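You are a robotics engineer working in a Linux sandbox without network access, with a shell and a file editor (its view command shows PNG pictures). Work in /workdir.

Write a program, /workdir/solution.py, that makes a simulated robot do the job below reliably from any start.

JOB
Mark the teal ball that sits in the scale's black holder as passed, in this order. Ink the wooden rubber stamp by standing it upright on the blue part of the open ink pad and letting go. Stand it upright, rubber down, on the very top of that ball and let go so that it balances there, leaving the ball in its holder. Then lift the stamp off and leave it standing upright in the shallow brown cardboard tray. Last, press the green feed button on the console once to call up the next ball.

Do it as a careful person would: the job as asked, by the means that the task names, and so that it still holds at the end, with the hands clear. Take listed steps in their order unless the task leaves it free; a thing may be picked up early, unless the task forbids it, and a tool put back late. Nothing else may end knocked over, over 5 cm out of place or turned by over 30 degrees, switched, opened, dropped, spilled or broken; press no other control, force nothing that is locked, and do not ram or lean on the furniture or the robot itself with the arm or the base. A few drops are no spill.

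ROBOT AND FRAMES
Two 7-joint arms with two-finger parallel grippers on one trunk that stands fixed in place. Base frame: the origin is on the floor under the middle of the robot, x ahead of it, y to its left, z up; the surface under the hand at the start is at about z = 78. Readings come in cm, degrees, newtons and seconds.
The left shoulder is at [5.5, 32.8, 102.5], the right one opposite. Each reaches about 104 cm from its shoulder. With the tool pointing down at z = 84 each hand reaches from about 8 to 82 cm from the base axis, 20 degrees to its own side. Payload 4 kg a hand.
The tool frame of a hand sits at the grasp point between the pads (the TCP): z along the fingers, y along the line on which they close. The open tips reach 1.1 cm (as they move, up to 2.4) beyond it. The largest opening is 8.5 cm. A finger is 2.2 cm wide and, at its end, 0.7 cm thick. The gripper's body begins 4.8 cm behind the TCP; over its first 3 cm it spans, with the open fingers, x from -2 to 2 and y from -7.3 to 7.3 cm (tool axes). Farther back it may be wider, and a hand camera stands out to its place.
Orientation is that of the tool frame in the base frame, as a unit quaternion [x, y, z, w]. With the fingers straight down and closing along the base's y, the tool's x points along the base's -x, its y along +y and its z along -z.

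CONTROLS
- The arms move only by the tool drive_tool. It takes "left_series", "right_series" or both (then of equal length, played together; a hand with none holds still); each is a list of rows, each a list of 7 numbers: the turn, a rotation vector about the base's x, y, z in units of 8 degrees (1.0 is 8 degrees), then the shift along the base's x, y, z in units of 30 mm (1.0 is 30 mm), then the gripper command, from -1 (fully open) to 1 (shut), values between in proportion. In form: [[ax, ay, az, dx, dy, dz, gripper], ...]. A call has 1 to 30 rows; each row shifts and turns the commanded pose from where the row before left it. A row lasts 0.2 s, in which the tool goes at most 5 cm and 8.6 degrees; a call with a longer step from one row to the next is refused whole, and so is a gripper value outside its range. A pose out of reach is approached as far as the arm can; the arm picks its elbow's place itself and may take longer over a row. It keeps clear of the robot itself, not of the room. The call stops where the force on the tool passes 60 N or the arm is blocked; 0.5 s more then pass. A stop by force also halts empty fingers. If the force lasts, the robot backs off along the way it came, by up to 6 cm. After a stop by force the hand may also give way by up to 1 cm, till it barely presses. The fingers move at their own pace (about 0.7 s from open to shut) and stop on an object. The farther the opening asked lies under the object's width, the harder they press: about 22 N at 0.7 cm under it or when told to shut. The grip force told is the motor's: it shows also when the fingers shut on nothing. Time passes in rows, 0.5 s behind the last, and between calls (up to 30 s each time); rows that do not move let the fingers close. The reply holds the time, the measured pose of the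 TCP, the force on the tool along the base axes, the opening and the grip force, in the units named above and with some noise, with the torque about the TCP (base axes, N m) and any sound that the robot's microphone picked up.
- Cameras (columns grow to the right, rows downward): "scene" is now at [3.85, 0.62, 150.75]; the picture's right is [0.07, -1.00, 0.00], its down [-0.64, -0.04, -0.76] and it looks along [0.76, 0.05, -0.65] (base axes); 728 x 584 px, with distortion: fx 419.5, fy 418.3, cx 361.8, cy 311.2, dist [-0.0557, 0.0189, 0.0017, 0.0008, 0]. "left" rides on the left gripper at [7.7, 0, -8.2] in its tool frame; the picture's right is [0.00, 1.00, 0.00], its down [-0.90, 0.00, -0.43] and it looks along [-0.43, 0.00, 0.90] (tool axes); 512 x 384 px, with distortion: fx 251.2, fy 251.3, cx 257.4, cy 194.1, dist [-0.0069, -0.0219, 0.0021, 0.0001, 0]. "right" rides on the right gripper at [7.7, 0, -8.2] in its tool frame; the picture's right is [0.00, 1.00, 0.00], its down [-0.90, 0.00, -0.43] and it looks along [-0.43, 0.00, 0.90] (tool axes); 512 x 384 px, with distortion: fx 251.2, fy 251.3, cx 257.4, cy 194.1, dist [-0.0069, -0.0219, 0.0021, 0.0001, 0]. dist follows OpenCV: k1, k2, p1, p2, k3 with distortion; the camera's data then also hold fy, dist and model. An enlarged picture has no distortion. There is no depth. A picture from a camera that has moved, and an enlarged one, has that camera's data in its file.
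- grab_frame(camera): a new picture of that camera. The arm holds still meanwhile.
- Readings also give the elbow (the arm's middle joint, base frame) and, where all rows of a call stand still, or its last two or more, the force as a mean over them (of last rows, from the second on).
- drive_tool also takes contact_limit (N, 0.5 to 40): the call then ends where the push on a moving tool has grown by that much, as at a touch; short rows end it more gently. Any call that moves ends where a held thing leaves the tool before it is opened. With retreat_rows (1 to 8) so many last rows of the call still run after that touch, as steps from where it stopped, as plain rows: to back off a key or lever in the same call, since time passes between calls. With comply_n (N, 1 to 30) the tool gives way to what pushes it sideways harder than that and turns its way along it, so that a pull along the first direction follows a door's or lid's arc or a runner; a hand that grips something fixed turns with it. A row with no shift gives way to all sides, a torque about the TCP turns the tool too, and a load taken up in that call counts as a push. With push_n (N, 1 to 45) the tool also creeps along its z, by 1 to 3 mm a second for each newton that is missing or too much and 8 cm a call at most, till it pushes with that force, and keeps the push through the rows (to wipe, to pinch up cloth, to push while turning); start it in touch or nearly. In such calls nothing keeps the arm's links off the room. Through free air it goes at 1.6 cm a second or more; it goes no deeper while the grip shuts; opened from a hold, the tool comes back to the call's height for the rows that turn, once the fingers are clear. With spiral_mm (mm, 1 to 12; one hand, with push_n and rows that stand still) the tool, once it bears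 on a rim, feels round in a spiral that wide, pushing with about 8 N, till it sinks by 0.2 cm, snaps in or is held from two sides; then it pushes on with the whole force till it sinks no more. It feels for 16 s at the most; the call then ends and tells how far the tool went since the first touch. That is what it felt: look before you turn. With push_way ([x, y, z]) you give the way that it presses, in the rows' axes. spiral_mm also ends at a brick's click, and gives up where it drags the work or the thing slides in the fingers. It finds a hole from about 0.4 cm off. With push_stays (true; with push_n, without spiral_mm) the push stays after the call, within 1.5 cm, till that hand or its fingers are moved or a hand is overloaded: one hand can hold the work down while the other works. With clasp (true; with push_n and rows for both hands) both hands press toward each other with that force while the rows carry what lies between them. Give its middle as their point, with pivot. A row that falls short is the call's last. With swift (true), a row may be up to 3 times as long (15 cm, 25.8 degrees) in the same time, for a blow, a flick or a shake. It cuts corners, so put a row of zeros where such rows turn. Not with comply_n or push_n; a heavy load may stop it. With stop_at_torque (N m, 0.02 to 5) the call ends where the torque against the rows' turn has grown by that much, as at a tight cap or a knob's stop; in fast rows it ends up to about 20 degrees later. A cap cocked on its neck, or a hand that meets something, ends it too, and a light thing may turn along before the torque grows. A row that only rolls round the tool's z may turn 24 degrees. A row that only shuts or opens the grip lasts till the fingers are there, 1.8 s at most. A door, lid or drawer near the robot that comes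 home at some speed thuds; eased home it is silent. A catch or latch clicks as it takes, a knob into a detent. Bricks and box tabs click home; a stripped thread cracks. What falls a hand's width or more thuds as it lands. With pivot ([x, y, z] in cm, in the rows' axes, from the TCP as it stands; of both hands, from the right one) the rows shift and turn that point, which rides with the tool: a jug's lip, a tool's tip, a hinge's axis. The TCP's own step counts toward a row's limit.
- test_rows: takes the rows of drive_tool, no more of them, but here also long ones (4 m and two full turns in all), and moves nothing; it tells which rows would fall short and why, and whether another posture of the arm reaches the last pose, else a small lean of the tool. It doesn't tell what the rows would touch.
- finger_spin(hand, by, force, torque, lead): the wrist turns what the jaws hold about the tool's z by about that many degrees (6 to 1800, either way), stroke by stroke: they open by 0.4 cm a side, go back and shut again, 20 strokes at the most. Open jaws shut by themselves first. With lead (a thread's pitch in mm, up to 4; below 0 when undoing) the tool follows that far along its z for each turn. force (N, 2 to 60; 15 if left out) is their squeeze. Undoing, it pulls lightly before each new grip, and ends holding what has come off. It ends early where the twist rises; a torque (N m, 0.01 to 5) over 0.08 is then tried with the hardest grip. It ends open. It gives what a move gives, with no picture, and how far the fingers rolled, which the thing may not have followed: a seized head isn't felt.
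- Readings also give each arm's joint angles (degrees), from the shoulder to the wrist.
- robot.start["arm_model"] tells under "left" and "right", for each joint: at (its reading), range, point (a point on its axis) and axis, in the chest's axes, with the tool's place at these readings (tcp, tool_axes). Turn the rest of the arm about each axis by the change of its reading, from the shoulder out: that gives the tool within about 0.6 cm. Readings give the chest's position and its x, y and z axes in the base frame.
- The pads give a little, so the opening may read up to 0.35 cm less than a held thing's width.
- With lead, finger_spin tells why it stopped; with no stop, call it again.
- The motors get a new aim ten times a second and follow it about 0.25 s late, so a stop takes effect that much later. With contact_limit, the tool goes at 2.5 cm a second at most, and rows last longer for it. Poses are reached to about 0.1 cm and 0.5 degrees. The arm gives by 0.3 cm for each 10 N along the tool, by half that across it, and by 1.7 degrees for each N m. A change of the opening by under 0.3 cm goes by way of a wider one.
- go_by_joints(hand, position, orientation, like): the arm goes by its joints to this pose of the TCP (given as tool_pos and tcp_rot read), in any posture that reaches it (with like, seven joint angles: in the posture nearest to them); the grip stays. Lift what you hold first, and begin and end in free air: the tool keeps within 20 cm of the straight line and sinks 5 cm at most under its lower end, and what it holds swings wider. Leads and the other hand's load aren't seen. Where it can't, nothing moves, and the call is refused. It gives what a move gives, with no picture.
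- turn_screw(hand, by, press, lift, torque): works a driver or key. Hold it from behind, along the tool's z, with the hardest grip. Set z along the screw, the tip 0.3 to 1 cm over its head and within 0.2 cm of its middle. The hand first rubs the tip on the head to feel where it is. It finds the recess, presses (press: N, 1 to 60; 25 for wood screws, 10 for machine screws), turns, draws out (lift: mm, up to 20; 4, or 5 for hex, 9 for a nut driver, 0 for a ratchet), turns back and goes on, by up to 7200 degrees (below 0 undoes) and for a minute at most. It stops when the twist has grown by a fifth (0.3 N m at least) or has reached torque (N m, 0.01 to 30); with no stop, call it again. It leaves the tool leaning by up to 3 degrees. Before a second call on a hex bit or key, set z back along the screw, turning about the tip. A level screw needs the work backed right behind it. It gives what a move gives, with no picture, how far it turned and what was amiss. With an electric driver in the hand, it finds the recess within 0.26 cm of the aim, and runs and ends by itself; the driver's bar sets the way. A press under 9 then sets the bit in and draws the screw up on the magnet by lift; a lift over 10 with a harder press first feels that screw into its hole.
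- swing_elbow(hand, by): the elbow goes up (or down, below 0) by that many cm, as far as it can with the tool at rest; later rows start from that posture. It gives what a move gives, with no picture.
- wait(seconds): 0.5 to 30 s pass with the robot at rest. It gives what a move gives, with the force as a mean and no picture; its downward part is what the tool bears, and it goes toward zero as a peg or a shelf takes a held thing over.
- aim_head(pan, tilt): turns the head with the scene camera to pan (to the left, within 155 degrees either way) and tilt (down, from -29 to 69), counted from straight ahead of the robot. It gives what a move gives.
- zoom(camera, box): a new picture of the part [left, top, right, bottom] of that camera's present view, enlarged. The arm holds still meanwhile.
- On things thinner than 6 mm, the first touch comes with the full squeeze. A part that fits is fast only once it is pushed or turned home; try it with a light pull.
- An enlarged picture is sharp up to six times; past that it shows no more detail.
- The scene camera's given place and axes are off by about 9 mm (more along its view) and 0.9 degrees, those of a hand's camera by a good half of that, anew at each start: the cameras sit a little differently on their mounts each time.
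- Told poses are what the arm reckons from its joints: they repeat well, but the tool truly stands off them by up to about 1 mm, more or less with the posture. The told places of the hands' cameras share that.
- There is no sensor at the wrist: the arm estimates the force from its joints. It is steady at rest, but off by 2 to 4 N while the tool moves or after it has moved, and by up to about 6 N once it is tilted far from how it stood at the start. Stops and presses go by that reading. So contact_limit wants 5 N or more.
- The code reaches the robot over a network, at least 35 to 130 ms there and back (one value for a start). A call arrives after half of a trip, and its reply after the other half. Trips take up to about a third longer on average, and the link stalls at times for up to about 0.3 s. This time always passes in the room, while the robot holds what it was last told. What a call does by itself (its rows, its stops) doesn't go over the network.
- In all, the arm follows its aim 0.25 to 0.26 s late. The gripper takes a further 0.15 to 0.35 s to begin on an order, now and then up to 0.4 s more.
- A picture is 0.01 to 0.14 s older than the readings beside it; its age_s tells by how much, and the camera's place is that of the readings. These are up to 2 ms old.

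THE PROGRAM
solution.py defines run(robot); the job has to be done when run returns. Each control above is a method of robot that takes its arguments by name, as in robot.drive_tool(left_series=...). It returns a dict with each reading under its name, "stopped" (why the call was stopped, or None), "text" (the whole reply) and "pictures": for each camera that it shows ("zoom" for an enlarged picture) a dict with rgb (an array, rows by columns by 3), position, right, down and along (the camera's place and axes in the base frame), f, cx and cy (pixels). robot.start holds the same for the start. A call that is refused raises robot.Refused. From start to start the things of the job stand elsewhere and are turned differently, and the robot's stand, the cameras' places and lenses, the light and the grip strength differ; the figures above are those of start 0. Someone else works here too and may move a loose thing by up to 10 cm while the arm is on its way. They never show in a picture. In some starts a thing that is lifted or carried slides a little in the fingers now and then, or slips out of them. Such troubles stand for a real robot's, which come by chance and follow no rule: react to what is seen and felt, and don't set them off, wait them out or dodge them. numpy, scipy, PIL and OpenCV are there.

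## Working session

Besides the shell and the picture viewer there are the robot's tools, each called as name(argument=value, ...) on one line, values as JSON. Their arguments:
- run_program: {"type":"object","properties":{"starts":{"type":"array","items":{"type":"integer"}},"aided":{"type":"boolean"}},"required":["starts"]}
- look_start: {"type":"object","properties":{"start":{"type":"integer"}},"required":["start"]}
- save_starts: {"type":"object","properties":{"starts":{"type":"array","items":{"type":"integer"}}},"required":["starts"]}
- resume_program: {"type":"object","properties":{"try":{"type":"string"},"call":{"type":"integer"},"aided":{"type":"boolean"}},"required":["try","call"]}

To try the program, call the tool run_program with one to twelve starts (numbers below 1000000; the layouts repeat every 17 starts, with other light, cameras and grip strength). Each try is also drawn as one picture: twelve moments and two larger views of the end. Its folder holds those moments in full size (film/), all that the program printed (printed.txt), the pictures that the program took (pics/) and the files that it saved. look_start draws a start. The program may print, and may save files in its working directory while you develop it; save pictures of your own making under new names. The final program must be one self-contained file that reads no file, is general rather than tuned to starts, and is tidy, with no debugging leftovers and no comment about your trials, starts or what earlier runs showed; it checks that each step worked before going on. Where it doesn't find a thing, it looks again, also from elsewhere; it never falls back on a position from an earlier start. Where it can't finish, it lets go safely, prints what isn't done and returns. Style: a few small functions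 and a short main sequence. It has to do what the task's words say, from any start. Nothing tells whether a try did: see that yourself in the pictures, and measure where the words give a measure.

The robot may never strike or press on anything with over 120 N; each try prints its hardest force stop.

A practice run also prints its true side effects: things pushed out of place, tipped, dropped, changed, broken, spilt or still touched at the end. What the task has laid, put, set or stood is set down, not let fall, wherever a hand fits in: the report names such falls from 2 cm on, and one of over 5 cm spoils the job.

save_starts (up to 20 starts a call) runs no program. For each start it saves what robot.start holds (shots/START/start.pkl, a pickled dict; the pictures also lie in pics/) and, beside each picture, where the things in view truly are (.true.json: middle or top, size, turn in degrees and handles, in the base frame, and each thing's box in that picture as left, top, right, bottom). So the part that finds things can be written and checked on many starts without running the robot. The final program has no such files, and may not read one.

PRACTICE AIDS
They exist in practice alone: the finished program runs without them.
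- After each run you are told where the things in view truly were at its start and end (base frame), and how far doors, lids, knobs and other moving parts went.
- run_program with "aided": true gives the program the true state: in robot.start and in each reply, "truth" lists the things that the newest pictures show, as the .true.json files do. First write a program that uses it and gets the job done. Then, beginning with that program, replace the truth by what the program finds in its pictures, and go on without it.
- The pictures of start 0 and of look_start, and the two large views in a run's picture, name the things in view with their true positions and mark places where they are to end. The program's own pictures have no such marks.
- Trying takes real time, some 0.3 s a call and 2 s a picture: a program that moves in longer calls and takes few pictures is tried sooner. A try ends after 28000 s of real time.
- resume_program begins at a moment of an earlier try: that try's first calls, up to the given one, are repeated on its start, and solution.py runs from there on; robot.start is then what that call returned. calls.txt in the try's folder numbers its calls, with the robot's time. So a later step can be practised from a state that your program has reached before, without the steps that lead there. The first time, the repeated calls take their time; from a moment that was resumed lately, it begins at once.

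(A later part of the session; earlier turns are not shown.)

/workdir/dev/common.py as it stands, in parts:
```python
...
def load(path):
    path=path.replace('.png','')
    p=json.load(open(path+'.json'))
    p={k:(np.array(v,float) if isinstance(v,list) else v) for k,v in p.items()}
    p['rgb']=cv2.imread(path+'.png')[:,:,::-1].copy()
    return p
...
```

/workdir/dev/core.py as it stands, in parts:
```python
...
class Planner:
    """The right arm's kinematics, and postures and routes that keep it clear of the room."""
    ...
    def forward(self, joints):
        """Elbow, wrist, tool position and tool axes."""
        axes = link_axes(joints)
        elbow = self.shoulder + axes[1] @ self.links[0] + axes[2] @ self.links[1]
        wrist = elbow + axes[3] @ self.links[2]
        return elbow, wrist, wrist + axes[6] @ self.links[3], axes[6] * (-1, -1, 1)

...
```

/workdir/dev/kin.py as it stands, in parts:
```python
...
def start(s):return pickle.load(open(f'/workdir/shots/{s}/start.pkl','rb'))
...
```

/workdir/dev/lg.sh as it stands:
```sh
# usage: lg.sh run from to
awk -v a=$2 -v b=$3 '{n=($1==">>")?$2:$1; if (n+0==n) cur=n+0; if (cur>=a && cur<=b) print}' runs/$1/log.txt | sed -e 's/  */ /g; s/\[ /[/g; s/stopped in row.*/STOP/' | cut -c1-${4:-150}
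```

```bash
cd /workdir; sh dev/lg.sh 028_start17 100 150 170
```

```text
100 drive 184.9 [60.82 33.09 88.65] [41 62 -29 56 -120 -30 135] gap 6.9@3 F [2.1, -0.6, -1.0] w 2.93 
 101 held stamp 0.90 at [60.93 33.1 82.92] d [0.11 0.04 -0.01] tilt 0.2 err [-0.06 -0.38 0.02] yaw 118/120.0 tilt 0 cpu 0.1
 101 swing stamp 0.90 at [61.24 33.4 82.94] d [0.42 0.34 0.01] tilt 3.7 err [0.07 -0.26 0.03] yaw 119/120.0 tilt 0 cpu 0.4
 >> 101 carry
102 go_by 188.8 [61.93 27.85 92.97] [37 56 -31 62 -117 -34 108] gap 10.4@3 F [1.5, 0.0, 0.1] w 2.93 like 1 
103 go_by 190.8 [64.57 21.99 93.21] [34 53 -31 66 -116 -36 83] gap 9.4@8 F [2.6, 0.7, -1.5] w 2.93 like 0 
104 go_by 192.9 [68.45 15.56 89.63] [29 56 -31 67 -113 -39 58] gap 6.3@14 F [1.2, 0.3, -1.1] w 2.93 like 1 
TEST release at [-11. 36. 0.]
105 drive 194.2 [68.44 15.62 87.57] [29 57 -30 68 -111 -37 56] gap 5.2@14 F [2.5, -1.3, 0.3] w 2.93 8 
106 drive 195.8 [68.44 15.62 87.57] [29 57 -30 68 -111 -36 55] gap 5.2@14 F [3.1, -2.2, -1.1] w 5.4 
107 wait 197.4 [68.44 15.61 87.57] [29 57 -30 68 -111 -36 55] gap 5.2@14 F [2.9, -1.8, -1.0] w 5.4 
ink_stamp: the stamp slipped (test)
 >> 107 free_hand
108 drive 198.7 [65.23 14.31 96.92] [27 48 -36 70 -117 -44 61] gap 5.8@8 F [3.3, -0.9, -0.4] w 5.4 
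 >> 108 ink_stamp
 >> 108 pick_up
 109 detect stamp 0.32 at [64.16 18.68 77.98] d tilt 4.1 err [-0.9 1.32 2.17] yaw -3/84.0 tilt 89 cpu 2.4
 110 detect stamp 0.79 at [66.36 17.16 78.7 ] d tilt 85.5 err [-2.32 0.34 -0.5 ] yaw -94/84.0 tilt 89 cpu 4.2
 110 detect stamp 0.76 at [66.07 17.09 79. ] d tilt 83.6 err [-2.6 0.18 -0.09] yaw -93/84.0 tilt 89 cpu 1.0
111 go_by 208.6 [47.6 13.41 102.3 ] [44 31 -31 92 -110 -56 83] gap 10.3@5 F [2.1, -1.0, -0.9] w 5.4 like 0 
 112 detect stamp 0.93 at [68.81 16.51 78.63] d tilt 88.7 err [0.13 -0.2 -0.78] yaw -96/84.0 tilt 89 cpu 1.3
 112 no grip
 >> 112 drag_clear
113 go_by 213.9 [58.39 20.87 103.3 ] [46 35 -11 87 -93 -24 77] gap 10.9@5 F [3.0, -1.7, -1.1] w 5.4 like 0 
114 go_by 216.3 [61.83 22.27 100.17] [49 40 10 84 -79 9 74] gap 11.3@5 F [2.5, 0.0, -0.3] w 5.4 like 3 
115 go_by 218.7 [60.15 13.85 92.78] [51 44 30 80 -59 41 66] gap 12.3@3 F [2.4, -1.1, -0.7] w 5.4 like 0 
116 drive 220.3 [60.16 13.86 92.8 ] [51 44 30 80 -59 41 66] gap 12.3@3 F [2.2, -0.9, -0.9] w 1.51 
117 drive 224.3 [61.76 16.5 84.56] [49 53 25 76 -64 35 70] gap 4.0@3 F [1.7, 0.5, 0.6] w 1.51 15 
118 drive 229.1 [61.78 16.39 82.99] [48 54 23 77 -66 33 72] gap 3.0@3 F [3.1, -0.6, 0.4] w 1.51 6 STOP
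119 drive 232.4 [62.88 10.1 82.73] [41 51 19 83 -68 32 83] gap 4.1@2 F [1.6, -1.1, -0.1] w 1.51 20 
120 drive 234.0 [61.35 7.47 92.29] [44 41 26 85 -60 41 74] gap 11.3@14 F [3.0, 0.1, 0.3] w 1.51 
121 drive 235.6 [61.38 7.48 92.31] [44 41 26 85 -60 41 74] gap 11.3@14 F [3.9, -0.6, -0.1] w 5.4 
 122 detect stamp 0.91 at [68.54 16.31 80.65] d tilt 104.3 err [0.04 -0.22 0.24] yaw -52/83.0 tilt 89 cpu 3.0
123 go_by 241.0 [59.33 4.74 107.2 ] [46 27 28 80 -37 49 45] gap 9.1@5 F [2.2, -0.9, -0.9] w 5.4 like 2 
 124 detect stamp 0.93 at [68.75 16.86 78.68] d tilt 89.2 err [0.09 0.06 -0.77] yaw -98/83.0 tilt 89 cpu 1.8
 124 no grip
 >> 124 drag_clear
125 go_by 247.1 [61.43 13.91 92.79] [43 48 27 70 -58 54 78] gap 10.1@1 F [1.6, -0.6, 1.6] w 5.4 like 3 
126 drive 248.7 [61.39 13.88 92.79] [43 48 26 70 -58 54 78] gap 10.1@1 F [1.2, 0.2, 1.2] w 1.51 
127 drive 252.9 [62.14 16.85 84.37] [43 56 23 68 -63 47 82] gap 4.2@3 F [0.8, -0.6, 0.7] w 1.51 15 
128 drive 257.0 [62.29 16.87 83.29] [43 57 22 69 -64 45 83] gap 3.5@3 F [1.3, 0.7, 2.0] w 1.51 6 STOP
129 drive 260.1 [61.55 11.1 83. ] [38 53 19 78 -66 44 92] gap 4.5@2 F [2.9, -0.6, -0.6] w 1.51 20 
130 drive 261.8 [60.8 8.19 92.54] [38 44 24 78 -59 52 86] gap 8.2@1 F [0.6, -1.2, 2.2] w 1.51 
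131 drive 263.4 [60.8 8.2 92.55] [38 44 24 78 -59 52 86] gap 8.2@1 F [0.3, -1.1, 1.6] w 5.4 
 132 detect stamp 0.91 at [68.42 16.29 80.8 ] d tilt 103.9 err [0.1 -0.39 0.4 ] yaw -55/83.0 tilt 89 cpu 4.3
133 go_by 270.4 [64.41 18.01 101.55] [38 38 5 83 -77 18 88] gap 12.5@8 F [3.2, -0.6, -0.1] w 5.4 like 0 
134 go_by 272.9 [61.39 17.91 105.82] [39 33 -12 88 -93 -16 88] gap 12.8@5 F [3.1, -0.8, -0.2] w 5.4 like 1 
135 go_by 275.3 [49.88 11.43 104.34] [39 27 -30 93 -113 -50 91] gap 11.5@5 F [2.3, 0.6, 0.0] w 5.4 like 0 
 136 detect stamp 0.93 at [68.58 16.7 78.56] d tilt 88.6 err [0.12 -0.19 -0.85] yaw -98/83.0 tilt 89 cpu 1.1
 136 no grip
 >> 136 drag_clear
137 go_by 280.6 [61.59 19.88 106.06] [40 34 -12 86 -96 -16 87] gap 12.6@5 F [3.4, -0.2, -0.6] w 5.4 like 1 
138 go_by 283.1 [64.43 22.03 102.15] [41 41 6 78 -76 19 83] gap 13.5@8 F [3.1, -0.7, -0.1] w 5.4 like 3 
139 go_by 285.6 [60.94 13.87 92.85] [43 47 26 71 -58 53 78] gap 10.4@1 F [1.9, 0.2, 0.6] w 5.4 like 4 
140 drive 287.0 [60.94 13.88 92.84] [43 47 26 71 -58 53 78] gap 10.4@1 F [2.0, -0.1, 0.7] w 1.51 
141 drive 291.1 [61.74 16.73 84.4 ] [44 56 23 69 -63 46 82] gap 4.3@3 F [1.7, -2.1, 0.9] w 1.51 15 
142 drive 295.8 [61.8 16.67 83.19] [43 57 22 69 -63 45 84] gap 3.7@3 F [1.7, -1.0, 0.7] w 1.51 6 STOP
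143 drive 299.2 [62.02 10.48 82.97] [37 53 19 77 -65 44 93] gap 4.3@2 F [1.7, -0.1, 0.5] w 1.51 20 
144 drive 300.8 [61.24 7.53 92.41] [38 44 24 78 -59 53 87] gap 7.6@1 F [2.3, -0.1, 0.3] w 1.51 
145 drive 302.4 [61.27 7.57 92.46] [38 44 24 78 -59 53 87] gap 7.6@1 F [1.8, -0.3, 0.3] w 5.4 
 146 detect stamp 0.93 at [68.35 16.34 80.79] d tilt 105.0 err [0.07 -0.32 0.34] yaw -50/82.0 tilt 89 cpu 2.9
147 go_by 307.4 [62.15 2.9 107.39] [39 32 30 71 -48 63 66] gap 7.7@1 F [1.4, -0.5, -0.8] w 5.4 like 0 
 148 detect stamp 0.93 at [68.52 16.93 78.89] d tilt 91.2 err [0.07 0.03 -0.69] yaw -99/82.0 tilt 89 cpu 1.7
 148 no grip
 >> 148 drag_clear
149 go_by 312.4 [61.21 14.11 92.75] [44 48 26 70 -58 53 77] gap 10.5@1 F [0.9, -1.9, 0.7] w 5.4 like 3 
150 drive 314.2 [61.18 14.15 92.76] [44 48 26 70 -58 53 77] gap 10.5@1 F [1.8, -1.0, 0.8] w 1.51 
```

```bash
cd /workdir; ls runs/028_start17 | head -30; ls runs/028_start17/film; ls runs/028_start17/pics | head -80 | tr '\n' ' '; sed -n 112,125p runs/028_start17/calls.txt | cut -c1-200
```

```text
calls.txt
dbg_022.jpg
dbg_023.jpg
dbg_026.jpg
dbg_027.jpg
dbg_029.jpg
dbg_030.jpg
dbg_032.jpg
dbg_034.jpg
dbg_036.jpg
dbg_040.jpg
dbg_048.jpg
dbg_050.jpg
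dbg_055.jpg
dbg_057.jpg
dbg_061.jpg
dbg_069.jpg
dbg_071.jpg
dbg_073.jpg
dbg_075.jpg
dbg_079.jpg
dbg_089.jpg
dbg_092.jpg
dbg_095.jpg
dbg_097.jpg
dbg_101.jpg
dbg_109.jpg
dbg_110.jpg
dbg_112.jpg
dbg_122.jpg
00_0s.png
01_29s.png
02_77s.png
03_116s.png
04_177s.png
05_281s.png
06_392s.png
07_607s.png
08_712s.png
09_837s.png
10_1040s.png
11_1158s.png
000_left.json 000_left.png 000_right.json 000_right.png 000_scene.json 000_scene.png 002_scene.json 002_scene.png 010_right.json 010_right.png 011_zoom.json 011_zoom.png 014_zoom.json 014_zoom.png 016_zoom.json 016_zoom.png 023_zoom.json 023_zoom.png 027_zoom.json 027_zoom.png 028_right.json 028_right.png 029_scene.json 029_scene.png 032_zoom.json 032_zoom.png 033_right.json 033_right.png 036_zoom.json 036_zoom.png 037_right.json 037_right.png 040_zoom.json 040_zoom.png 042_zoom.json 042_zoom.png 045_zoom.json 045_zoom.png 050_zoom.json 050_zoom.png 060_right.json 060_right.png 063_zoom.json 063_zoom.png 070_zoom.json 070_zoom.png 073_zoom.json 073_zoom.png 077_zoom.json 077_zoom.png 087_right.json 087_right.png 090_zoom.json 090_zoom.png 093_zoom.json 093_zoom.png 095_zoom.json 095_zoom.png 100_zoom.json 100_zoom.png 111_right.json 111_right.png 115_zoom.json 115_zoom.png 119_zoom.json 119_zoom.png 121_zoom.json 121_zoom.png 125_zoom.json 125_zoom.png 134_right.json 134_right.png 136_scene.json 136_scene.png 138_zoom.json 138_zoom.png 150_right.json 150_right.png 152_zoom.json 152_zoom.png 112 213.9 s go_by_joints
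113 216.3 s go_by_joints
114 218.7 s go_by_joints
115 220.3 s drive_tool
116 224.3 s drive_tool
117 229.1 s drive_tool
118 232.4 s drive_tool
119 234.0 s drive_tool
120 235.6 s drive_tool
121 235.6 s grab_frame
122 241.0 s go_by_joints
123 241.1 s zoom
124 247.1 s go_by_joints
125 248.7 s drive_tool
```

```bash
cd /workdir; python3 -c "
import cv2,numpy as np
d='runs/028_start17/'
ims=[cv2.resize(cv2.imread(d+f),(640,480)) for f in ['dbg_112.jpg','dbg_122.jpg','film/05_281s.png','film/06_392s.png']]
cv2.imwrite('dev/a.png',np.vstack([np.hstack(ims[:2]),np.hstack(ims[2:])]))"
```

```text
(no output)
```

View /workdir/dev/a.png

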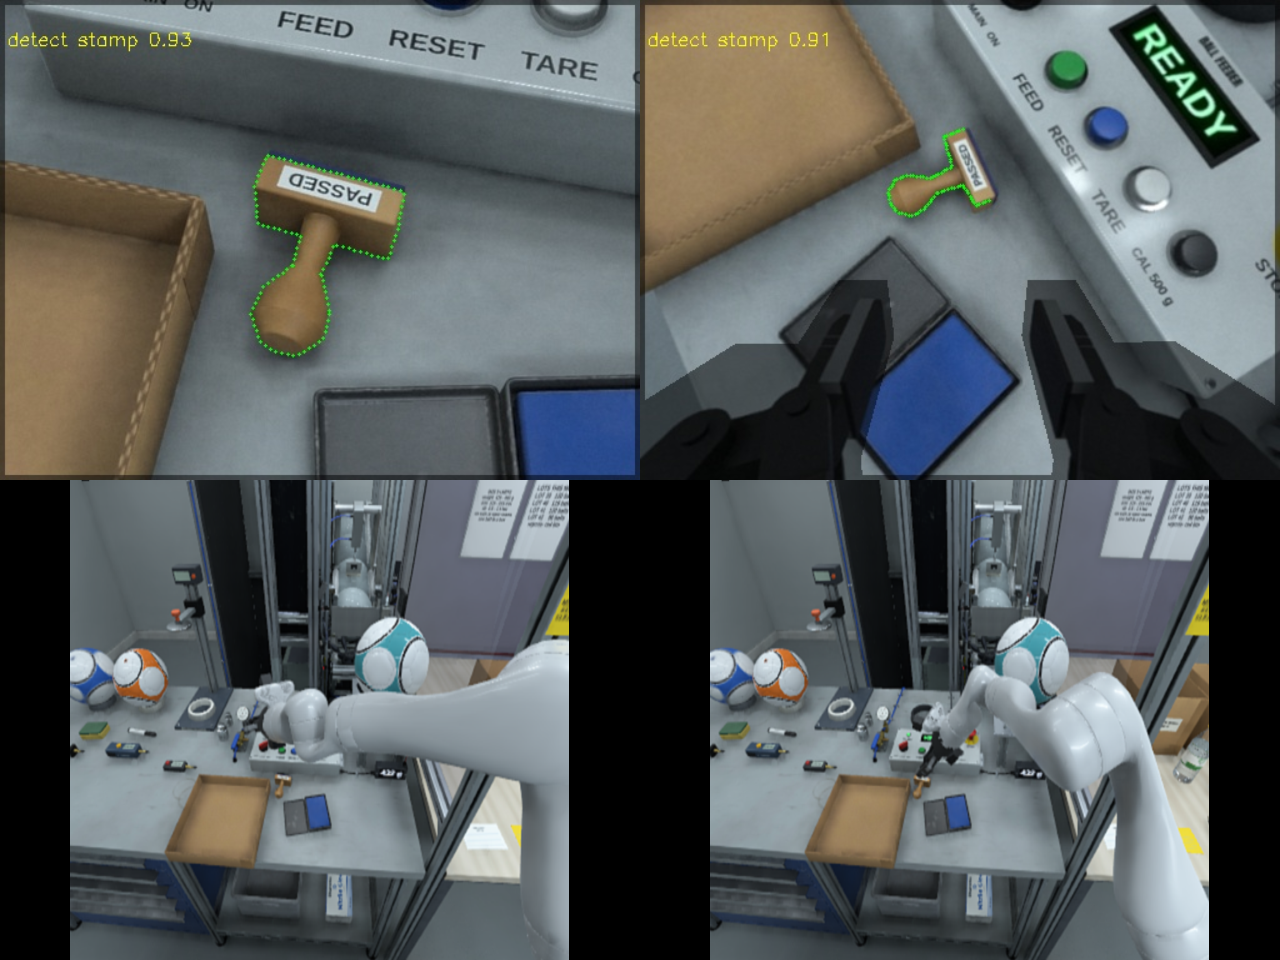

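```bash
cd /workdir/dev; cat util.py | head -40; cat > t_dragdir.py <<'E'
import re,glob,pickle,sys
import numpy as np
from core import *
st=pickle.load(open(sorted(glob.glob('../shots/*/start.pkl'))[0],'rb'))
P=Planner(st)
def vec(s): return np.array(s.split(),float)
for f in sorted(glob.glob('../runs/*/log.txt')):
    L=open(f).read().splitlines()
    n=0
    for i,l in enumerate(L):
        if 'drag_clear' in l and '>>' in l:
            blk=[]
            for m in L[i+1:]:
                if '>>' in m: break
                blk.append(m)
            d=[k for k,m in enumerate(blk) if re.search(r'w 1\.\d+ 20',m)]
            if not d: continue
            a,b=blk[d[0]-1],blk[d[0]]
            pa,ja=[vec(x) for x in re.findall(r'\[([^\]]*)\]',a)[:2]]
            pb=vec(re.findall(r'\[([^\]]*)\]',b)[0])
            ax=P.forward(ja)[3]; s=pb-pa; s[2]=0
            def truth(lines):
                for m in lines:
                    g=re.search(r'detect stamp (\S+) at \[([^\]]*)\].*tilt ([\d.]+) .*yaw (\S+)',m)
                    if g and float(g[1])>0.85: yield vec(g[2]),g[3],g[4]
            before=list(truth(L[max(0,i-6):i]))[-1:]; after=list(truth(blk[d[0]:]))[-1:]
            n+=1
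            if n<7 or n%6==0:print(f[8:22],'z',pa[2],'shift',s.round(1),'|y.s| %.2f'%abs(ax[:,1]@s/max(norm(s),1e-3)),'|y.ax| %.2f'%abs(ax[0,1]),'pitch %.0f'%np.degrees(np.arcsin(-ax[2,2])),before and (before[0][0].round(1),before[0][2]),after and (after[0][0].round(1),after[0][2]))
E
python3 t_dragdir.py | sed 's/array//g'
```

```text
import sys,json,glob,pickle,zlib,cv2,numpy as np
sys.path.insert(0,'/workdir/dev')
import core as C
np.set_printoptions(precision=2,suppress=True,linewidth=200)
def yaw(frame): return np.degrees(np.arctan2(frame[1, 0], frame[0, 0]))
def data(f):
    d=json.load(open(f[:-4]+'.json'));d['rgb']=cv2.imread(f)[:,:,::-1].copy();return d
def cast(run,cam):
    return np.median(C.chroma(data(f'{run}/pics/000_{cam}.png')['rgb']),axis=(0,1))
def pic(f):
    run=f.rsplit('/',2)[0]
    return C.Picture(data(f),cast(run,'scene' if 'scene' in f else 'right'))
def truth(s):
    T={}
    for t in json.load(open(f'/workdir/shots/{s%17}/pics/000_scene.true.json'))['things']:T.setdefault(t['name'],t)
    return T
def topdown(p,ball,z=78,xr=(-50,15),yr=(-22,78),k=10):
    X,Y=np.meshgrid(np.arange(xr[1],xr[0],-1/k),np.arange(yr[1],yr[0],-1/k),indexing='ij')
    uv=p.project(np.dstack([X+ball[0],Y+ball[1],0*X+z])).astype(np.float32)
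    im=cv2.remap(p.rgb[:,:,::-1],uv[...,0],uv[...,1],cv2.INTER_LINEAR)
    for x in range(xr[0],xr[1]+1):
        if x%10==0: r=int((xr[1]-x)*k);im[min(r,len(im)-1),::4]=(0,255,255);cv2.putText(im,str(x),(0,r-2),0,.45,(0,255,255))
    for y in range(yr[0],yr[1]+1):
        if y%10==0: c=int((yr[1]-y)*k);im[::4,min(c,im.shape[1]-1)]=(0,255,255);cv2.putText(im,str(y),(c+2,12),0,.45,(0,255,255))
    return im
def trk(f): return pickle.loads(zlib.decompress(open(f,'rb').read()))
def trkpic(d):
    L=d['lens'];P=d['pose']
    p=C.Picture(dict(rgb=d['rgb'],f=L[0,0],fy=L[1,1],cx=L[0,2],cy=L[1,2],position=P[:3,3],right=P[:3,0],down=P[:3,1],along=P[:3,2]),d['cast'])
    p.hidden|=d['hidden'];return p
THING={'stamp':C.STAMP,'ink pad':C.PAD,'tray':C.TRAY};KEY={'stamp':'rubber stamp','ink pad':'ink pad','tray':'box lid'}
def err(name,f,T):
    t=T.get(KEY[name])
    if f is None or t is None:return np.full(5,np.nan)
    if name=='stamp':return np.r_[C.apply(f,3.7*C.UP)-t['centre'],(yaw(f)-t['yaw']+90)%180-90,C.tilt(f)-t['tilt']]
    m=360 if name=='ink pad' else 90
    return np.r_[f[:2,3]-t['top'][:2],0,(yaw(f)-t['yaw']+m/2)%m-m/2,0]
def show(p,thing,f,crop=True):
    im=p.rgb[:,:,::-1].copy();im[p.hidden]//=2
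    if f is not None:
019_start30/lo z 83.22 shift [-1. -9.  0.] |y.s| 0.93 |y.ax| 0.26 pitch 69 (([68. , 18.8, 78.4]), '-84/-84.0') (([67.9, 14.4, 78.3]), '-59/-58.0')
025_start20478 z 86.23 shift [-9.9  1.6  0. ] |y.s| 0.11 |y.ax| 0.26 pitch 26 [] (([ 70.9, -17.2,  81.8]), '156/159.0')
025_start20478 z 86.0 shift [-9.7  3.5  0. ] |y.s| 0.09 |y.ax| 0.26 pitch 25 (([ 70.9, -17.2,  81.8]), '156/159.0') []
025_start20478 z 85.9 shift [-9.7  4.2  0. ] |y.s| 0.15 |y.ax| 0.25 pitch 25 [] []
025_start20478 z 85.86 shift [-8.2  4.1  0. ] |y.s| 0.20 |y.ax| 0.26 pitch 24 [] []
025_start20478 z 85.86 shift [-9.4  3.   0. ] |y.s| 0.05 |y.ax| 0.26 pitch 25 [] []
025_start20478 z 85.95 shift [-9.9  1.2  0. ] |y.s| 0.13 |y.ax| 0.25 pitch 25 [] []
025_start20478 z 85.83 shift [-10.3   1.9   0. ] |y.s| 0.07 |y.ax| 0.25 pitch 24 (([ 70.6, -18.3,  81.4]), '170/169.0') []
026_start20478 z 86.46 shift [-10.    4.5   0. ] |y.s| 0.40 |y.ax| 0.01 pitch 24 (([ 73.2, -17.3,  81.4]), '-166/-163.0') (([ 70.6, -16. ,  81.3]), '137/143.0')
027_start17/lo z 83.14 shift [-10.8  -1.2   0. ] |y.s| 0.15 |y.ax| 0.26 pitch 40 (([67.9, 32.7, 78.8]), '92/92.0') (([58.7, 31.7, 79. ]), '92/92.0')
027_start17/lo z 83.71 shift [ 3.2 -2.8  0. ] |y.s| 0.91 |y.ax| 0.96 pitch 70 (([48.6, 31.3, 79.2]), '-113/-112.0') (([51.7, 29.2, 79. ]), '-110/-110.0')
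027_start9/log z 83.22 shift [-9.  -1.7  0. ] |y.s| 0.44 |y.ax| 0.27 pitch 40 (([58.6,  8.5, 78.9]), '3/3.0') (([56.9,  8.4, 78.9]), '12/11.0')
028_start17/lo z 82.99 shift [ 1.1 -6.3  0. ] |y.s| 0.65 |y.ax| 0.86 pitch 55 (([68.8, 16.5, 78.6]), '-96/84.0') (([68.8, 16.9, 78.7]), '-98/83.0')
028_start17/lo z 83.29 shift [-0.7 -5.8  0. ] |y.s| 0.14 |y.ax| 0.96 pitch 55 (([68.8, 16.9, 78.7]), '-98/83.0') (([68.6, 16.7, 78.6]), '-98/83.0')
028_start17/lo z 83.19 shift [ 0.2 -6.2  0. ] |y.s| 0.28 |y.ax| 0.97 pitch 56 (([68.6, 16.7, 78.6]), '-98/83.0') (([68.5, 16.9, 78.9]), '-99/82.0')
028_start17/lo z 83.08 shift [-0.1 -6.2  0. ] |y.s| 0.22 |y.ax| 0.97 pitch 54 (([68.5, 16.9, 78.9]), '-99/82.0') (([68.3, 17. , 78.8]), '-100/81.0')
028_start17/lo z 83.09 shift [-0.1 -6.9  0. ] |y.s| 0.26 |y.ax| 0.96 pitch 55 (([68.3, 17. , 78.8]), '-100/81.0') []
028_start17/lo z 83.34 shift [ 0.5 -8.2  0. ] |y.s| 0.31 |y.ax| 0.97 pitch 55 (([68.1, 17.1, 78.8]), '-101/80.0') (([67.9, 16.4, 80. ]), '-78/79.0')
028_start17/lo z 83.1 shift [ 1.1 -7.8  0. ] |y.s| 0.39 |y.ax| 0.96 pitch 54 (([68.3, 17. , 78.8]), '-103/78.0') (([68.2, 17.2, 78.7]), '-104/77.0')
028_start17/lo z 83.33 shift [ 0.6 -8.1  0. ] |y.s| 0.32 |y.ax| 0.97 pitch 71 (([68. , 16.8, 78.9]), '-103/77.0') (([67.8, 16.7, 78.7]), '-103/77.0')
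028_start17/lo z 83.22 shift [ 0.6 -5.9  0. ] |y.s| 0.36 |y.ax| 0.96 pitch 55 (([68.1, 16.2, 78.8]), '-101/79.0') (([68. , 16.1, 78.9]), '-101/80.0')
028_start17/lo z 83.28 shift [ 1.6 -8.9  0. ] |y.s| 0.43 |y.ax| 0.97 pitch 55 (([67.4, 16.2, 78.9]), '-104/77.0') []
028_start21/lo z 83.17 shift [-5. -5.  0.] |y.s| 0.51 |y.ax| 0.25 pitch 39 (([65.1, 33.1, 78.4]), '58/58.0') (([59.8, 27.2, 79. ]), '80/80.0')
028_start21/lo z 84.5 shift [-0.2 -8.   0. ] |y.s| 1.00 |y.ax| 0.00 pitch 39 (([59.8, 27.2, 79. ]), '80/80.0') (([59.8, 27.8, 78.5]), '80/80.0')
028_start21/lo z 84.29 shift [0.  5.2 0. ] |y.s| 0.97 |y.ax| 0.25 pitch 39 (([59.8, 27.8, 78.5]), '80/80.0') (([59.8, 27.4, 78.7]), '80/80.0')
028_start21/lo z 84.53 shift [-0.  -5.7  0. ] |y.s| 1.00 |y.ax| 0.00 pitch 39 (([59.8, 27.4, 78.7]), '80/80.0') (([59.9, 27.3, 78.9]), '80/80.0')
028_start21/lo z 84.6 shift [-0.  -1.9  0. ] |y.s| 1.00 |y.ax| 0.00 pitch 40 (([59.9, 27.3, 78.9]), '80/80.0') []
028_start21/lo z 84.55 shift [-0.2 -4.4  0. ] |y.s| 1.00 |y.ax| 0.01 pitch 39 (([60. , 27.3, 78.7]), '80/80.0') []
```

```bash
cd /workdir/dev; sed -n 200,480p part1.py
```

```text
def sample(image, pixels):
    """An image's values at any array of pixel places; beyond its border, the nearest ones."""
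    columns, rows = np.moveaxis(np.round(pixels).astype(int), -1, 0)
    return image[rows.clip(0, image.shape[0] - 1), columns.clip(0, image.shape[1] - 1)]


def camera_pose(data):
    axes = Rotation.from_matrix(np.array([data["right"], data["down"], data["along"]]).T)
    return pose(data["position"], axes.as_matrix())


def finger_parts(width):
    """Convex parts, in the tool frame, that cover the fingers with a little to spare."""
    inner = width / 2 - 0.15
    tip = FINGER_REACH + 0.2 - 1.2 * (width / WIDEST) ** 2
    finger = [box((-1.3, 1.3), (inner, inner + 1.7), (tip - 6, tip)),
              np.vstack([box((-2.1, 2.1), (inner + 0.3, inner + 2.6), (tip - 4,)),
                         box((-2.1, 2.1), (1.0, 7.5), (-6.5,))])]
    return finger + [part * (1, -1, 1) for part in finger]


class Picture:
    """A picture freed of lens distortion and colour cast, with its camera's pose."""

    def __init__(self, data, cast, correction=np.eye(4)):
        self.lens = np.array([[data["f"], 0, data["cx"]],
                              [0, data.get("fy", data["f"]), data["cy"]], [0, 0, 1.0]])
        self.rgb = cv2.undistort(data["rgb"], self.lens, np.array(data.get("dist", np.zeros(5))))
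        self.pose = camera_pose(data) @ correction
        warm, green = (chroma(self.rgb) - cast).transpose(2, 0, 1)
        self.masks = {"brown": (warm > 0.3) & (green > -0.1) & (green < 0.2),
                      "blue": (warm < -0.45) & (green < 0.1),
                      "teal": (warm < -0.4) & (green > 0.17),
                      "green": (green > 0.35) & (abs(warm) < 0.9)}
        self.hidden = ~self.rgb.any(axis=2)
        self.hidden[[0, -1], :] = self.hidden[:, [0, -1]] = True
        self.hidden = grown(self.hidden, 3)

    def project(self, points):
        local = apply(inv(self.pose), points)
        return (local @ self.lens.T)[..., :2] / np.maximum(local[..., 2:], 0.5)

    def scale(self, point):
        """Pixels per cm at a point's distance."""
        return self.lens[0, 0] / max(apply(inv(self.pose), point)[2], 5)

    def on_level(self, pixels, height):
        """The points at a height that these pixels look at."""
        rays = np.insert(pixels, 2, 1, axis=-1) @ inv(self.lens).T @ self.pose[:3, :3].T
        return self.pose[:3, 3] + rays * (height - self.pose[2, 3]) / rays[..., 2:]

    def draw(self, parts, frame):
        """The silhouette of convex parts."""
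        canvas = np.zeros(self.hidden.shape, np.uint8)
        for part in parts:
            corners = np.round(self.project(apply(frame, part)) * 8).astype(np.int32)
            cv2.fillConvexPoly(canvas, cv2.convexHull(corners), 1, shift=3)
        return canvas > 0

    def blobs(self, colour):
        mask = (self.masks[colour] & ~self.hidden).astype(np.uint8)
        count, labels, stats, _ = cv2.connectedComponentsWithStats(mask)
        return [labels == i for i in range(1, count) if stats[i, cv2.CC_STAT_AREA] >= 12]

    def edges(self, blur):
        """Per pixel a complex number: up to 1 near a sharp edge, at twice its normal's angle."""
        def slope(width):
            down, across = np.gradient(blurred(np.log(self.rgb + 20.0), width), axis=(0, 1))
            return across + 1j * down

        fine, coarse = slope(0.7 + blur / 4), slope(3 + blur)
        sharp = np.maximum((fine * (fine - coarse).conj()).real.sum(axis=2), 0) * ~self.hidden
        field = (fine ** 2).sum(axis=2) / ((abs(fine) ** 2).sum(axis=2) + 1e-9)
        field *= sharp / (sharp + (0.02 / (1 + blur / 3)) ** 2)
        field = (blurred(field.real, blur) + 1j * blurred(field.imag, blur)) * (1 + blur / 2)
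        return field / np.maximum(abs(field), 1)


def outline(picture, thing, frame):
    """Points of the thing along its silhouette, and the outward normals there in the picture."""
    spacing = picture.scale(frame[:3, 3]) * thing.size / 16
    points, normals = [], []
    for part in thing.parts:
        pixels = picture.project(apply(frame, part))
        ring = cv2.convexHull(pixels.astype(np.float32), returnPoints=False).ravel()
        ring = np.r_[ring, ring[0]]
        sides = np.diff(pixels[ring], axis=0)
        lengths = np.r_[0, np.cumsum(norm(sides, axis=1))]
        along = np.arange(spacing / 2, lengths[-1], spacing)
        sides = sides[np.searchsorted(lengths, along) - 1]
        points.append(np.transpose([np.interp(along, lengths, axis) for axis in part[ring].T]))
        normals.append(sides[:, ::-1] * (1, -1) / norm(sides, axis=1, keepdims=True))
    points, normals = np.vstack(points), np.vstack(normals)
    beyond = picture.project(apply(frame, points)) + (2 + spacing / 4) * normals
    outer = ~sample(picture.draw(thing.parts, frame), beyond)
    if (inv(frame) @ picture.pose)[2, 3] < 0:
        outer &= points[:, 2] > 0.3     # seen from below, the rubber blurs the lowest edges
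    return points[outer], normals[outer]


def agreement(edges, pixels, normals):
    """How well the edges run along an outline at each of its pixels, and how much each counts.

    A pixel counts less where many share its direction, for straight edges are everywhere.
    """
    marks = (sample(edges, pixels) * (normals @ (1, -1j)) ** 2).real
    weights = (normals @ normals.T > 0.97).sum(axis=1) ** -0.5
    return marks, weights / weights.sum()


def middle_of(thing, frame):
    return apply(frame, thing.parts[0].mean(axis=0))


def fit(picture, thing, guess, axes):
    """Move a thing's pose, along and about the axes, until its outline lies on edges."""
    about, x = pose(middle_of(thing, guess), axes), np.zeros(6)
    layers = np.dstack([blurred(picture.rgb, 1), blurred(picture.masks[thing.colour], 2)])

    def moved(x):
        return about @ nudge(x * thing.play) @ inv(about) @ guess

    def misfit(x):
        gaps = ((picture.project(apply(moved(x), points)) - targets) * normals).sum(axis=1)
        return np.r_[np.sign(gaps) * np.sqrt(np.log1p((gaps * 4 / reach) ** 2)) * weights, x]

    for share in (0.2, 0.1, 0.05, 0.03):
        reach = int(share * thing.size * picture.scale(guess[:3, 3])) + 2
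        offsets = np.arange(-reach - 1.0, reach + 2)[:, None]
        points, normals = outline(picture, thing, moved(x))
        if not len(points):
            break
        across = picture.project(apply(moved(x), points))[:, None] + offsets * normals[:, None]
        seen = ~sample(picture.hidden, across)
        profiles = cv2.remap(layers, across.astype(np.float32), None, cv2.INTER_LINEAR)
        steps = profiles[:, :-2] - profiles[:, 2:]
        contrast = norm(steps[..., :3], axis=2)
        merit = contrast / (contrast + 15) * (1 + 2 * np.maximum(steps[..., 3], 0))
        merit *= (1 - 0.5 * (offsets[1:-1, 0] / reach) ** 2) * seen[:, 1:-1]
        targets = across[np.arange(len(points)), merit.argmax(axis=1) + 1]
        weights = np.minimum(2 * merit.max(axis=1), 1) * seen[:, reach + 1]
        x = least_squares(misfit, x, max_nfev=8).x
    return moved(x)


def likeness(picture, thing, frame, edges, in_view):
    """How much the picture looks like the thing at a pose, up to 1.

    At least the share in_view of its outline has to show for the full score.
    """
    points, normals = outline(picture, thing, frame)
    pixels = picture.project(apply(frame, points))
    marks, weights = agreement(edges, pixels, normals)
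    weights *= ~sample(picture.hidden, pixels)
    body = picture.masks[thing.colour][picture.draw(thing.parts[:1], frame) & ~picture.hidden]
    coloured = min(1, body.sum() / (0.7 * body.size + 1))
    return coloured * marks @ weights / max(weights.sum(), in_view)


def seek(picture, thing, guesses, shifts, axes=np.eye(3), in_view=0.2):
    """The best match for the thing near one of the shifted guesses."""
    blur = np.median([picture.scale(guess[:3, 3]) for guess in guesses]) * thing.size / 20
    edges, coloured = picture.edges(blur), picture.masks[thing.colour] | picture.hidden
    rough = []
    for guess in guesses:
        points, normals = outline(picture, thing, guess)
        pixels = picture.project(apply(guess, points) + shifts[:, None])
        scores = np.matmul(*agreement(edges, pixels, normals))
        scores *= 1 + sample(coloured, picture.project(middle_of(thing, guess) + shifts))
        scores -= 0.05 * norm(shifts, axis=1) / thing.size
        rough.append(Match(scores.max(), shifted(guess, shifts[scores.argmax()])))
    rough.sort(key=lambda match: -match.score)
    fits = [fit(picture, thing, guess, axes) for score, guess in rough[:8] if score > 0.1]
    edges = picture.edges(0.5 + blur / 3)
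    return best_of(Match(likeness(picture, thing, found, edges, in_view), found) for found in fits)


def best_of(matches):
    return max(matches, key=lambda match: match.score, default=NO_MATCH)


def detect(picture, thing, ball):
    """The best match for a thing that rests anywhere on the free part of the bench."""
    spots = picture.on_level(pixels_of(picture.masks[thing.colour] & ~picture.hidden), BENCH + 1.5)
    spots, width = spots[box_distance(spots - ball, *FREE_BENCH) < 0], 1.5 * thing.size
    cells, counts = np.unique((spots / width).round() * width, axis=0, return_counts=True)
    guesses = [shifted(rest, (cell - middle_of(thing, rest)) * (1, 1, 0))
               for cell, rest in product(cells[counts > 10], thing.rests)]
    match = seek(picture, thing, guesses, grid(width / 2), in_view=0.9) if guesses else NO_MATCH
    if thing is not STAMP or not 0.35 < match.score < 0.85:
        return match
    knob, guesses = picture.project(middle_of(STAMP, match.place)), []
    for rest in LEANING:
        middle = middle_of(STAMP, rest)
        sight = picture.on_level(knob, middle[2]) - picture.pose[:3, 3]
        if abs(rest[:3, 2] @ sight) < 0.75 * norm(sight):   # end on, it looks like any block
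            guesses.append(shifted(rest, picture.pose[:3, 3] + sight - middle))
    score, place = seek(picture, STAMP, guesses, grid(2), in_view=0.9)
    return best_of([match, Match(score - 0.05, place)])


def detect_ball(picture):
    """The middle of the teal ball at the holder's height, roughly if it is half hidden."""
    teal = picture.blobs("teal")
    if sum(map(np.sum, teal)) < 300:
        return None
    middle, _ = cv2.minEnclosingCircle(pixels_of(np.any(teal, axis=0)).astype(np.float32))
    rough = picture.on_level(np.array(middle), HOLDER_HEIGHT)
    ball = measure_ball(picture, rough, 5)
    return rough if ball is None or abs(ball[2] - HOLDER_HEIGHT) > 3 else ball


def measure_ball(picture, guess, reach):
    """The ball's middle from its outline, sought within reach cm of the guess; or None."""
    origin = picture.pose[:3, 3]
    axis = (guess - origin) / norm(guess - origin)
    cone = np.arcsin(BALL_RADIUS / norm(guess - origin))
    side = np.cross(axis, picture.pose[:3, 0])
    across = np.array([side, np.cross(axis, side)]) / norm(side)
    bearings = np.radians(np.arange(0, 360, 1.5))
    spokes = np.c_[np.cos(bearings), np.sin(bearings), np.ones_like(bearings)]
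    pixel = 1 / picture.lens[0, 0]
    count = int(cone * reach / BALL_RADIUS / pixel) + 2

    # Edge strength along spokes that cross the expected outline.
    angles = cone + pixel * np.arange(-2 * count, 2 * count + 1)
    rays = (axis * np.cos(angles)[:, None]
            + (spokes[:, :2] @ across)[:, None] * np.sin(angles)[:, None])
    at = picture.project(origin + 50 * rays).transpose(2, 0, 1)[::-1]
    smooth = blurred(picture.rgb, 0.8)
    colours = np.dstack([map_coordinates(smooth[..., c], at, order=1) for c in range(3)])
    visible = map_coordinates(picture.hidden * 1.0, at, order=0, cval=1) == 0
    edges = norm(np.gradient(colours, axis=1), axis=2) * visible

    # The circle that most spokes vote for.
    steps = np.unique(np.linspace(-count, count, 41).round())
    circles = np.array(list(product(steps, steps, steps[abs(steps) <= count / 3 + 1])))
    votes = cv2.blur(edges / (edges + 6), (count // 20 * 2 + 1, 1))
    columns = np.clip(circles @ spokes.T + 2 * count, 0, 4 * count).round().astype(int)
    rows = np.arange(len(spokes))
    circle = circles[votes[rows, columns].sum(axis=1).argmax()]

    # The cone through the edges next to that circle.
    for window in (count // 20 + 3, 3, 2):
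        expected = np.clip(spokes @ circle + 2 * count, window + 1, 4 * count - window - 1)
        nearby = expected.round().astype(int)[:, None] + np.arange(-window, window + 1)
        peak = nearby[rows, edges[rows[:, None], nearby].argmax(axis=1)]
        before, top, after = (edges[rows, peak + k] for k in (-1, 0, 1))
        good = (top > 3) & (top >= before) & (top > after) & (before * after > 0)
        if good.sum() < 70:
            return None
        offset = (peak + (after - before) / np.maximum(4 * top - 2 * (before + after), 1e-6))[good]
        circle = least_squares(lambda c: spokes[good] @ c + 2 * count - offset, circle,
                               loss="cauchy", f_scale=0.5).x
    angle = (cone + pixel * (offset - 2 * count))[:, None]
    rim = axis * np.cos(angle) + spokes[good, :2] @ across * np.sin(angle)
    best = least_squares(lambda m: (norm(np.cross(rim, m), axis=1) - BALL_RADIUS) / norm(m) / pixel,
                         guess - origin, loss="cauchy", f_scale=0.5)
    return origin + best.x if (abs(best.fun) < 1).sum() > 70 else None


def detect_button(picture):
    """A match for the top of the FEED button, the green one beside the blue one."""
    def buttons(colour):
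        for blob in picture.blobs(colour):
            spots = picture.on_level(pixels_of(blob), BUTTON_TOP - 0.4)
            widths = 4 * np.sqrt(np.linalg.eigvalsh(np.cov(spots[:, :2].T)) + 1e-9)
            if 0.7 * BUTTON_WIDTH < widths[0] and widths[1] < 2.2 * BUTTON_WIDTH:
                yield spots.mean(axis=0) + 0.4 * UP

    for green, blue in product(buttons("green"), buttons("blue")):
        if abs(norm(green - blue) - BUTTON_SPACING) < 0.7:
            return Match(1, pose(green))
    return NO_MATCH
```

```bash
cd /workdir/dev; cat t_drag2.py; cat t_cov2.py | head -50; cat lab2.py
```

```text
import sys
from t_cov2 import *
import core
from collections import Counter
from multiprocessing import Pool
import importlib.util
sp=importlib.util.spec_from_file_location('o','old/final_023.py');O=importlib.util.module_from_spec(sp);sp.loader.exec_module(O)
class Stop(Exception):pass
class F2(Fake):
    def travel(s,ways):
        P,K=s.planner.judge(ways)
        if K.min()==np.inf:raise s.M.OutOfReach('x')
        b=np.unravel_index((K+effort(P,s.joints)).argmin(),K.shape);s.w=ways[b[0]];raise Stop
def in_tray(c,f): return abs(apply(inv(c.places['tray'])@f,3.7*UP)[:2]).max()<12.5
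def one(k):
    rng=np.random.default_rng(k);c=F2(k%17);f0=landing(rng,c);out=[]
    for M in (O,core):
        f=f0;ch='';c.M=M
        for it in range(5):
            c.places['stamp']=f
            if M.grip_costs(c,f)[2].min()<np.inf:break
            try:M.drag_clear(c)
            except Stop:
                g=shifted(f,(c.w[3]-c.w[2])[:3,3]);ch+='T' if in_tray(c,f)!=in_tray(c,g) else 'D';f=g
            except M.Trouble:ch+='X'
        out.append(ch)
    return k,out,(f0[:3,3]-c.ball).round()
if __name__=='__main__':
    R=Pool(4).map(one,range(int(sys.argv[1])),1)
    print('old',Counter(r[1][0] for r in R));print('new',Counter(r[1][1] for r in R))
    for r in R:
        if len(r[1][1])>2: print(r)
from t_cov import *
import core
def gen(stamp,holds):
    downward = np.degrees(np.arctan2(-stamp[2, 1], -stamp[2, 0]))
    grips=[]
    for (site,skew,pitch,opening),roll in product(holds,(0,180)):
        tool = stamp @ pose(site, turn("ZX",(downward,skew))@pointing(0, pitch, roll))
        back = 2.25 - (1.25 - 1.1 * abs(tool[2, 0])) / max(-tool[2, 2], 0.1)
        if back < 1.7 and tool[2,2]<-0.35: grips.append((tool @ pose(-back * UP), opening))
    return grips
K=(0,0,6.3);Nk=(0,0,3.2)
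sets={}
sets['base']=[(K,0,p,OPEN) for p in (-45,-30,-15,0,18,25,35,45,60)]+[(Nk,0,p,NARROW) for p in (-12,0,12)]
sets['pitch']=[(K,0,p,4.4) for p in (-60,-52,-45,-30,-15,0,18,25,35,45,52,60)]+[(Nk,0,p,NARROW) for p in (-20,-10,0,10,20)]
sets['skew30']=[(K,s,p,4.4) for p in (-60,-52,-45,-30,-15,0,18,25,35,45,52,60) for s in (0,-30,30)]+[(Nk,0,p,NARROW) for p in (-20,-10,0,10,20)]
sets['skew45']=[(K,s,p,4.4) for p in (-60,-52,-45,-30,-15,0,18,25,35,45,52,60) for s in (0,-22,22,-45,45)]+[(Nk,0,p,NARROW) for p in (-20,-10,0,10,20)]
sets['wing']=sets['skew30']+[((w,0,0.95),90,p,NARROW) for w in(-2.3,2.3) for p in (-52,-40,-20,0,20,40,52)]
sets['wing+len']=sets['wing']+[((0,0,0.95),0,p,7.4) for p in (-52,-40,-20,0,20)]
def drag(c,f):
    top=apply(f,(0,0,1.0))*(1,1,0)+apply(f,STAMP.parts[-1])[:,2].max()*UP
    tools=[pose(top,pointing(c.planner.bearing(top)+h,p))@pose((1.1,0,-2.4)) for h in range(-90,91,15) for p in (15,25,35,50,65)]
    return c.planner.judge([way_in(t) for t in tools])[1].min()<np.inf
def landing(rng,c):
    pad=c.places['ink pad'][:2,3]-c.ball[:2];tray=c.places['tray'][:2,3]-c.ball[:2];b=np.array([-9,12.])
    while 1:
        u=rng.random();k=rng.random()
        if k<0.33:m=pad+(b-pad)*u;s=5+10*u
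        elif k<0.55:m=b*(1+u);s=15
        else:m=tray+(b-tray)*u;s=5+10*u
        p=m+rng.normal(size=2)*s
        if p[0]<-37 or p[1]<-11 or p[0]>5:continue
        p[0]=min(p[0],-9)
        return lying(rng,c,(max(p[0]-3,-37),p[0]+2),(p[1]-3,p[1]+3))
if __name__=='__main__':
  rng=np.random.default_rng(1);N=int(sys.argv[1]);res={k:[] for k in [*sets,'drag']}
  ims={k:np.full((400,900,3),255,np.uint8) for k in res}
  for k in range(N):
    if k%10==0:c=Fake(k//10%17)
    f=c.places['stamp']=landing(rng,c);kind=3
    for name in res:
        if kind and name!='drag':
            g=gen(f,sets[name])
            costs=c.planner.judge([way_in(t)+way_up(t) for t,_ in g])[1].min(axis=1)
            cr=np.array([crowding(c,*x) for x,k in zip(g,costs) if k<np.inf])
            kind=3 if not len(cr) else 0 if cr.min()==0 else 1 if cr.min()<600 else 2
        elif kind and drag(c,f):kind=0
        res[name].append(kind)
        a,b=[(int(760-10*(q[1]-c.ball[1])),int(10-10*(q[0]-c.ball[0]))) for q in (f[:3,3],apply(f,6.3*UP))]
        col=[(200,230,200),(0,200,255),(255,0,0),(0,0,255)][kind];cv2.line(ims[name],a,b,col,1);cv2.circle(ims[name],b,4,col,-1)
  for name in res:print(name,np.bincount(res[name],minlength=4)/N)


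# ---- RECOVERY TEST (dev build only): the test itself lets the stamp topple at awkward places
PATIENCE = 25
_L = {"left": 4, "rng": None}
_pick = pick_up
def pick_up(cell, spots):
    if _L["rng"] is None: _L["rng"] = np.random.default_rng(int(abs(cell.ball.sum()) * 1e6) % 2**31)
    _pick(cell, spots); r = _L["rng"]
    if not _L["left"] or tilt(cell.tool @ cell.held) > 20 or cell.tool[2, 3] > 100: return
    for _ in range(300):
        p = np.array([r.uniform(-32, -9), r.uniform(-8, 55), 0]) + (*cell.ball[:2], BENCH)
        d = cell.planner.distances(p + 3.5 * UP)[[3, *range(8, 18)]]
        if d.min() < 2.5 or np.sort(cell.planner.distances(p + 3.99 * UP)[[3, *range(8, 18)]])[0] > 3.55 + 2 * (r.random() < 0.15): continue
        a = r.uniform(0, 360)
        ss = [pose(p + 2.5 * UP, turn("ZYZ", (a + 30 * i, 38, 90 * k + 45 * j))) for i in range(12) for k in range(4) for j in (0, 1)]
        try: carry(cell, ss); break
        except OutOfReach: pass
    else: return
    _L["left"] -= 1
    print("TEST release at", (p - (*cell.ball[:2], 78)).round())
    cell.drive(shifted(cell.tool, -2 * UP), contact_limit=8)
    cell.way_out = entry(cell.tool); cell.grip(OPEN); cell.call("wait", seconds=1); cell.places["stamp"] = None
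    raise Trouble("the stamp slipped (test)")
```

```bash
cd /workdir; grep -n "cannot get there" runs/028_start22/log.txt | head -2; n=$(grep -n "cannot get there" runs/028_start22/log.txt | head -1 | cut -d: -f1); sed -n "$((n-24)),$((n+6))p" runs/028_start22/log.txt | sed -e 's/  */ /g; s/\[ /[/g' | cut -c1-160
```

```text
201:ink_stamp: the arm cannot get there
204:ink_stamp: the arm cannot get there
 126 track stamp 0.41 at [47.86 8.76 84.45] d [0.32 -1.09 1.05] tilt 100.5 err [-0.23 -0.71 1.38] yaw -163/-157.0 tilt 52 cpu 0.2
 127 detect stamp 0.34 at [52.03 9.34 81.36] d tilt 104.6 err [0.26 -4. -1.97] yaw 2/-157.0 tilt 52 cpu 4.7
 128 detect stamp 0.57 at [52.5 14. 81.76] d tilt 106.2 err [7.74 1.81 -1.67] yaw -164/-157.0 tilt 52 cpu 4.3
 128 detect stamp 0.62 at [56.63 19.6 83.92] d tilt 134.6 err [9.54 4.1 -1.07] yaw 56/-157.0 tilt 52 cpu 1.0
129 go_by 267.7 [50.64 11.61 112.6 ] [27 29 -30 62 14 67 0] gap 9.3@8 F [1.1, 1.6, 0.2] w 5.43 like 0 
 130 detect stamp 0.72 at [50.3 10.43 81.99] d tilt 113.9 err [0.44 0.27 -1.91] yaw -57/-157.0 tilt 52 cpu 3.3
 130 detect stamp 0.84 at [48.87 10.39 84.21] d tilt 126.1 err [-0.02 0.2 -0.37] yaw -128/-157.0 tilt 52 cpu 1.0
131 go_by 274.2 [41.24 3.96 112.89] [26 11 -27 86 12 60 -16] gap 12.5@5 F [0.4, -0.2, 0.5] w 5.43 like 2 
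 132 detect stamp 0.79 at [47.96 9.54 81.89] d tilt 94.1 err [0.06 0.12 -0.77] yaw 176/-157.0 tilt 52 cpu 2.4
 132 detect stamp 0.86 at [47.82 9.85 82.86] d tilt 106.5 err [0.05 0.27 -0.59] yaw -164/-157.0 tilt 52 cpu 1.1
 132 grip heading -97 pitch 88 x_z 0.03 in stamp [-0.82 0.56 6.03] 4.8 cpu 19.5
133 go_by 281.8 [45.04 28.53 127.4 ] [30 23 -29 74 -29 23 -6] gap 12.0@8 F [-0.1, 1.2, 0.1] w 5.43 like 0 
134 go_by 284.6 [63.24 28.65 133.83] [34 34 -28 63 -70 -13 2] gap 11.0@8 F [1.2, 2.1, 0.9] w 5.43 like 2 
135 go_by 287.5 [69.98 19.35 112.56] [36 46 -31 52 -111 -51 13] gap 12.9@8 F [1.1, 0.4, 1.8] w 5.43 like 1 
136 go_by 290.3 [48.52 15.96 92.51] [40 58 -33 41 -152 -88 22] gap 10.9@3 F [1.7, 0.6, 1.0] w 5.43 like 3 
 137 track stamp 0.66 at [47.96 9.62 83.12] d [0.19 -0.19 -0.16] tilt 99.4 err [0.02 0.16 0.12] yaw -173/-157.0 tilt 52 cpu 0.1
138 drive 293.5 [48.48 15.83 87.19] [38 60 -33 47 -151 -80 20] gap 5.7@3 F [1.1, 1.0, 0.4] w 5.43 15 
 139 track stamp 0.71 at [47.91 9.41 82.96] d [-0.05 -0.21 -0.16] tilt 92.3 err [-0.03 -0. 0.41] yaw 179/-157.0 tilt 52 cpu 0.1
140 drive 295.8 [48.4 15.43 83.63] [37 61 -33 52 -149 -75 19] gap 2.3@3 F [0.6, -0.1, 1.3] w 4.85 15 
141 drive 297.2 [48.37 15.43 83.65] [38 62 -33 51 -149 -76 19] gap 2.3@3 F [0.6, -1.0, -0.2] w 2.93 
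142 drive 298.2 [48.33 15.44 88.11] [38 59 -33 47 -151 -81 21] gap 6.6@3 F [0.1, -0.3, -0.9] w 2.93 
 143 held stamp 0.51 at [47.93 9.45 86.66] d [0.05 0.03 -0.76] tilt 84.8 err [0.01 0.01 0.1 ] yaw 168/-159.0 tilt 52 cpu 0.1
 143 swing stamp 0.56 at [48.55 11.61 83.38] d [0.67 2.2 -4.03] tilt 45.0 err [0.21 1.13 -0.9 ] yaw 134/-159.0 tilt 52 cpu 0.3
 >> 143 carry
ink_stamp: the arm cannot get there
 >> 143 free_hand
 >> 143 carry
ink_stamp: the arm cannot get there
 >> 143 free_hand
 >> 143 carry
ink_stamp: the arm cannot get there
```

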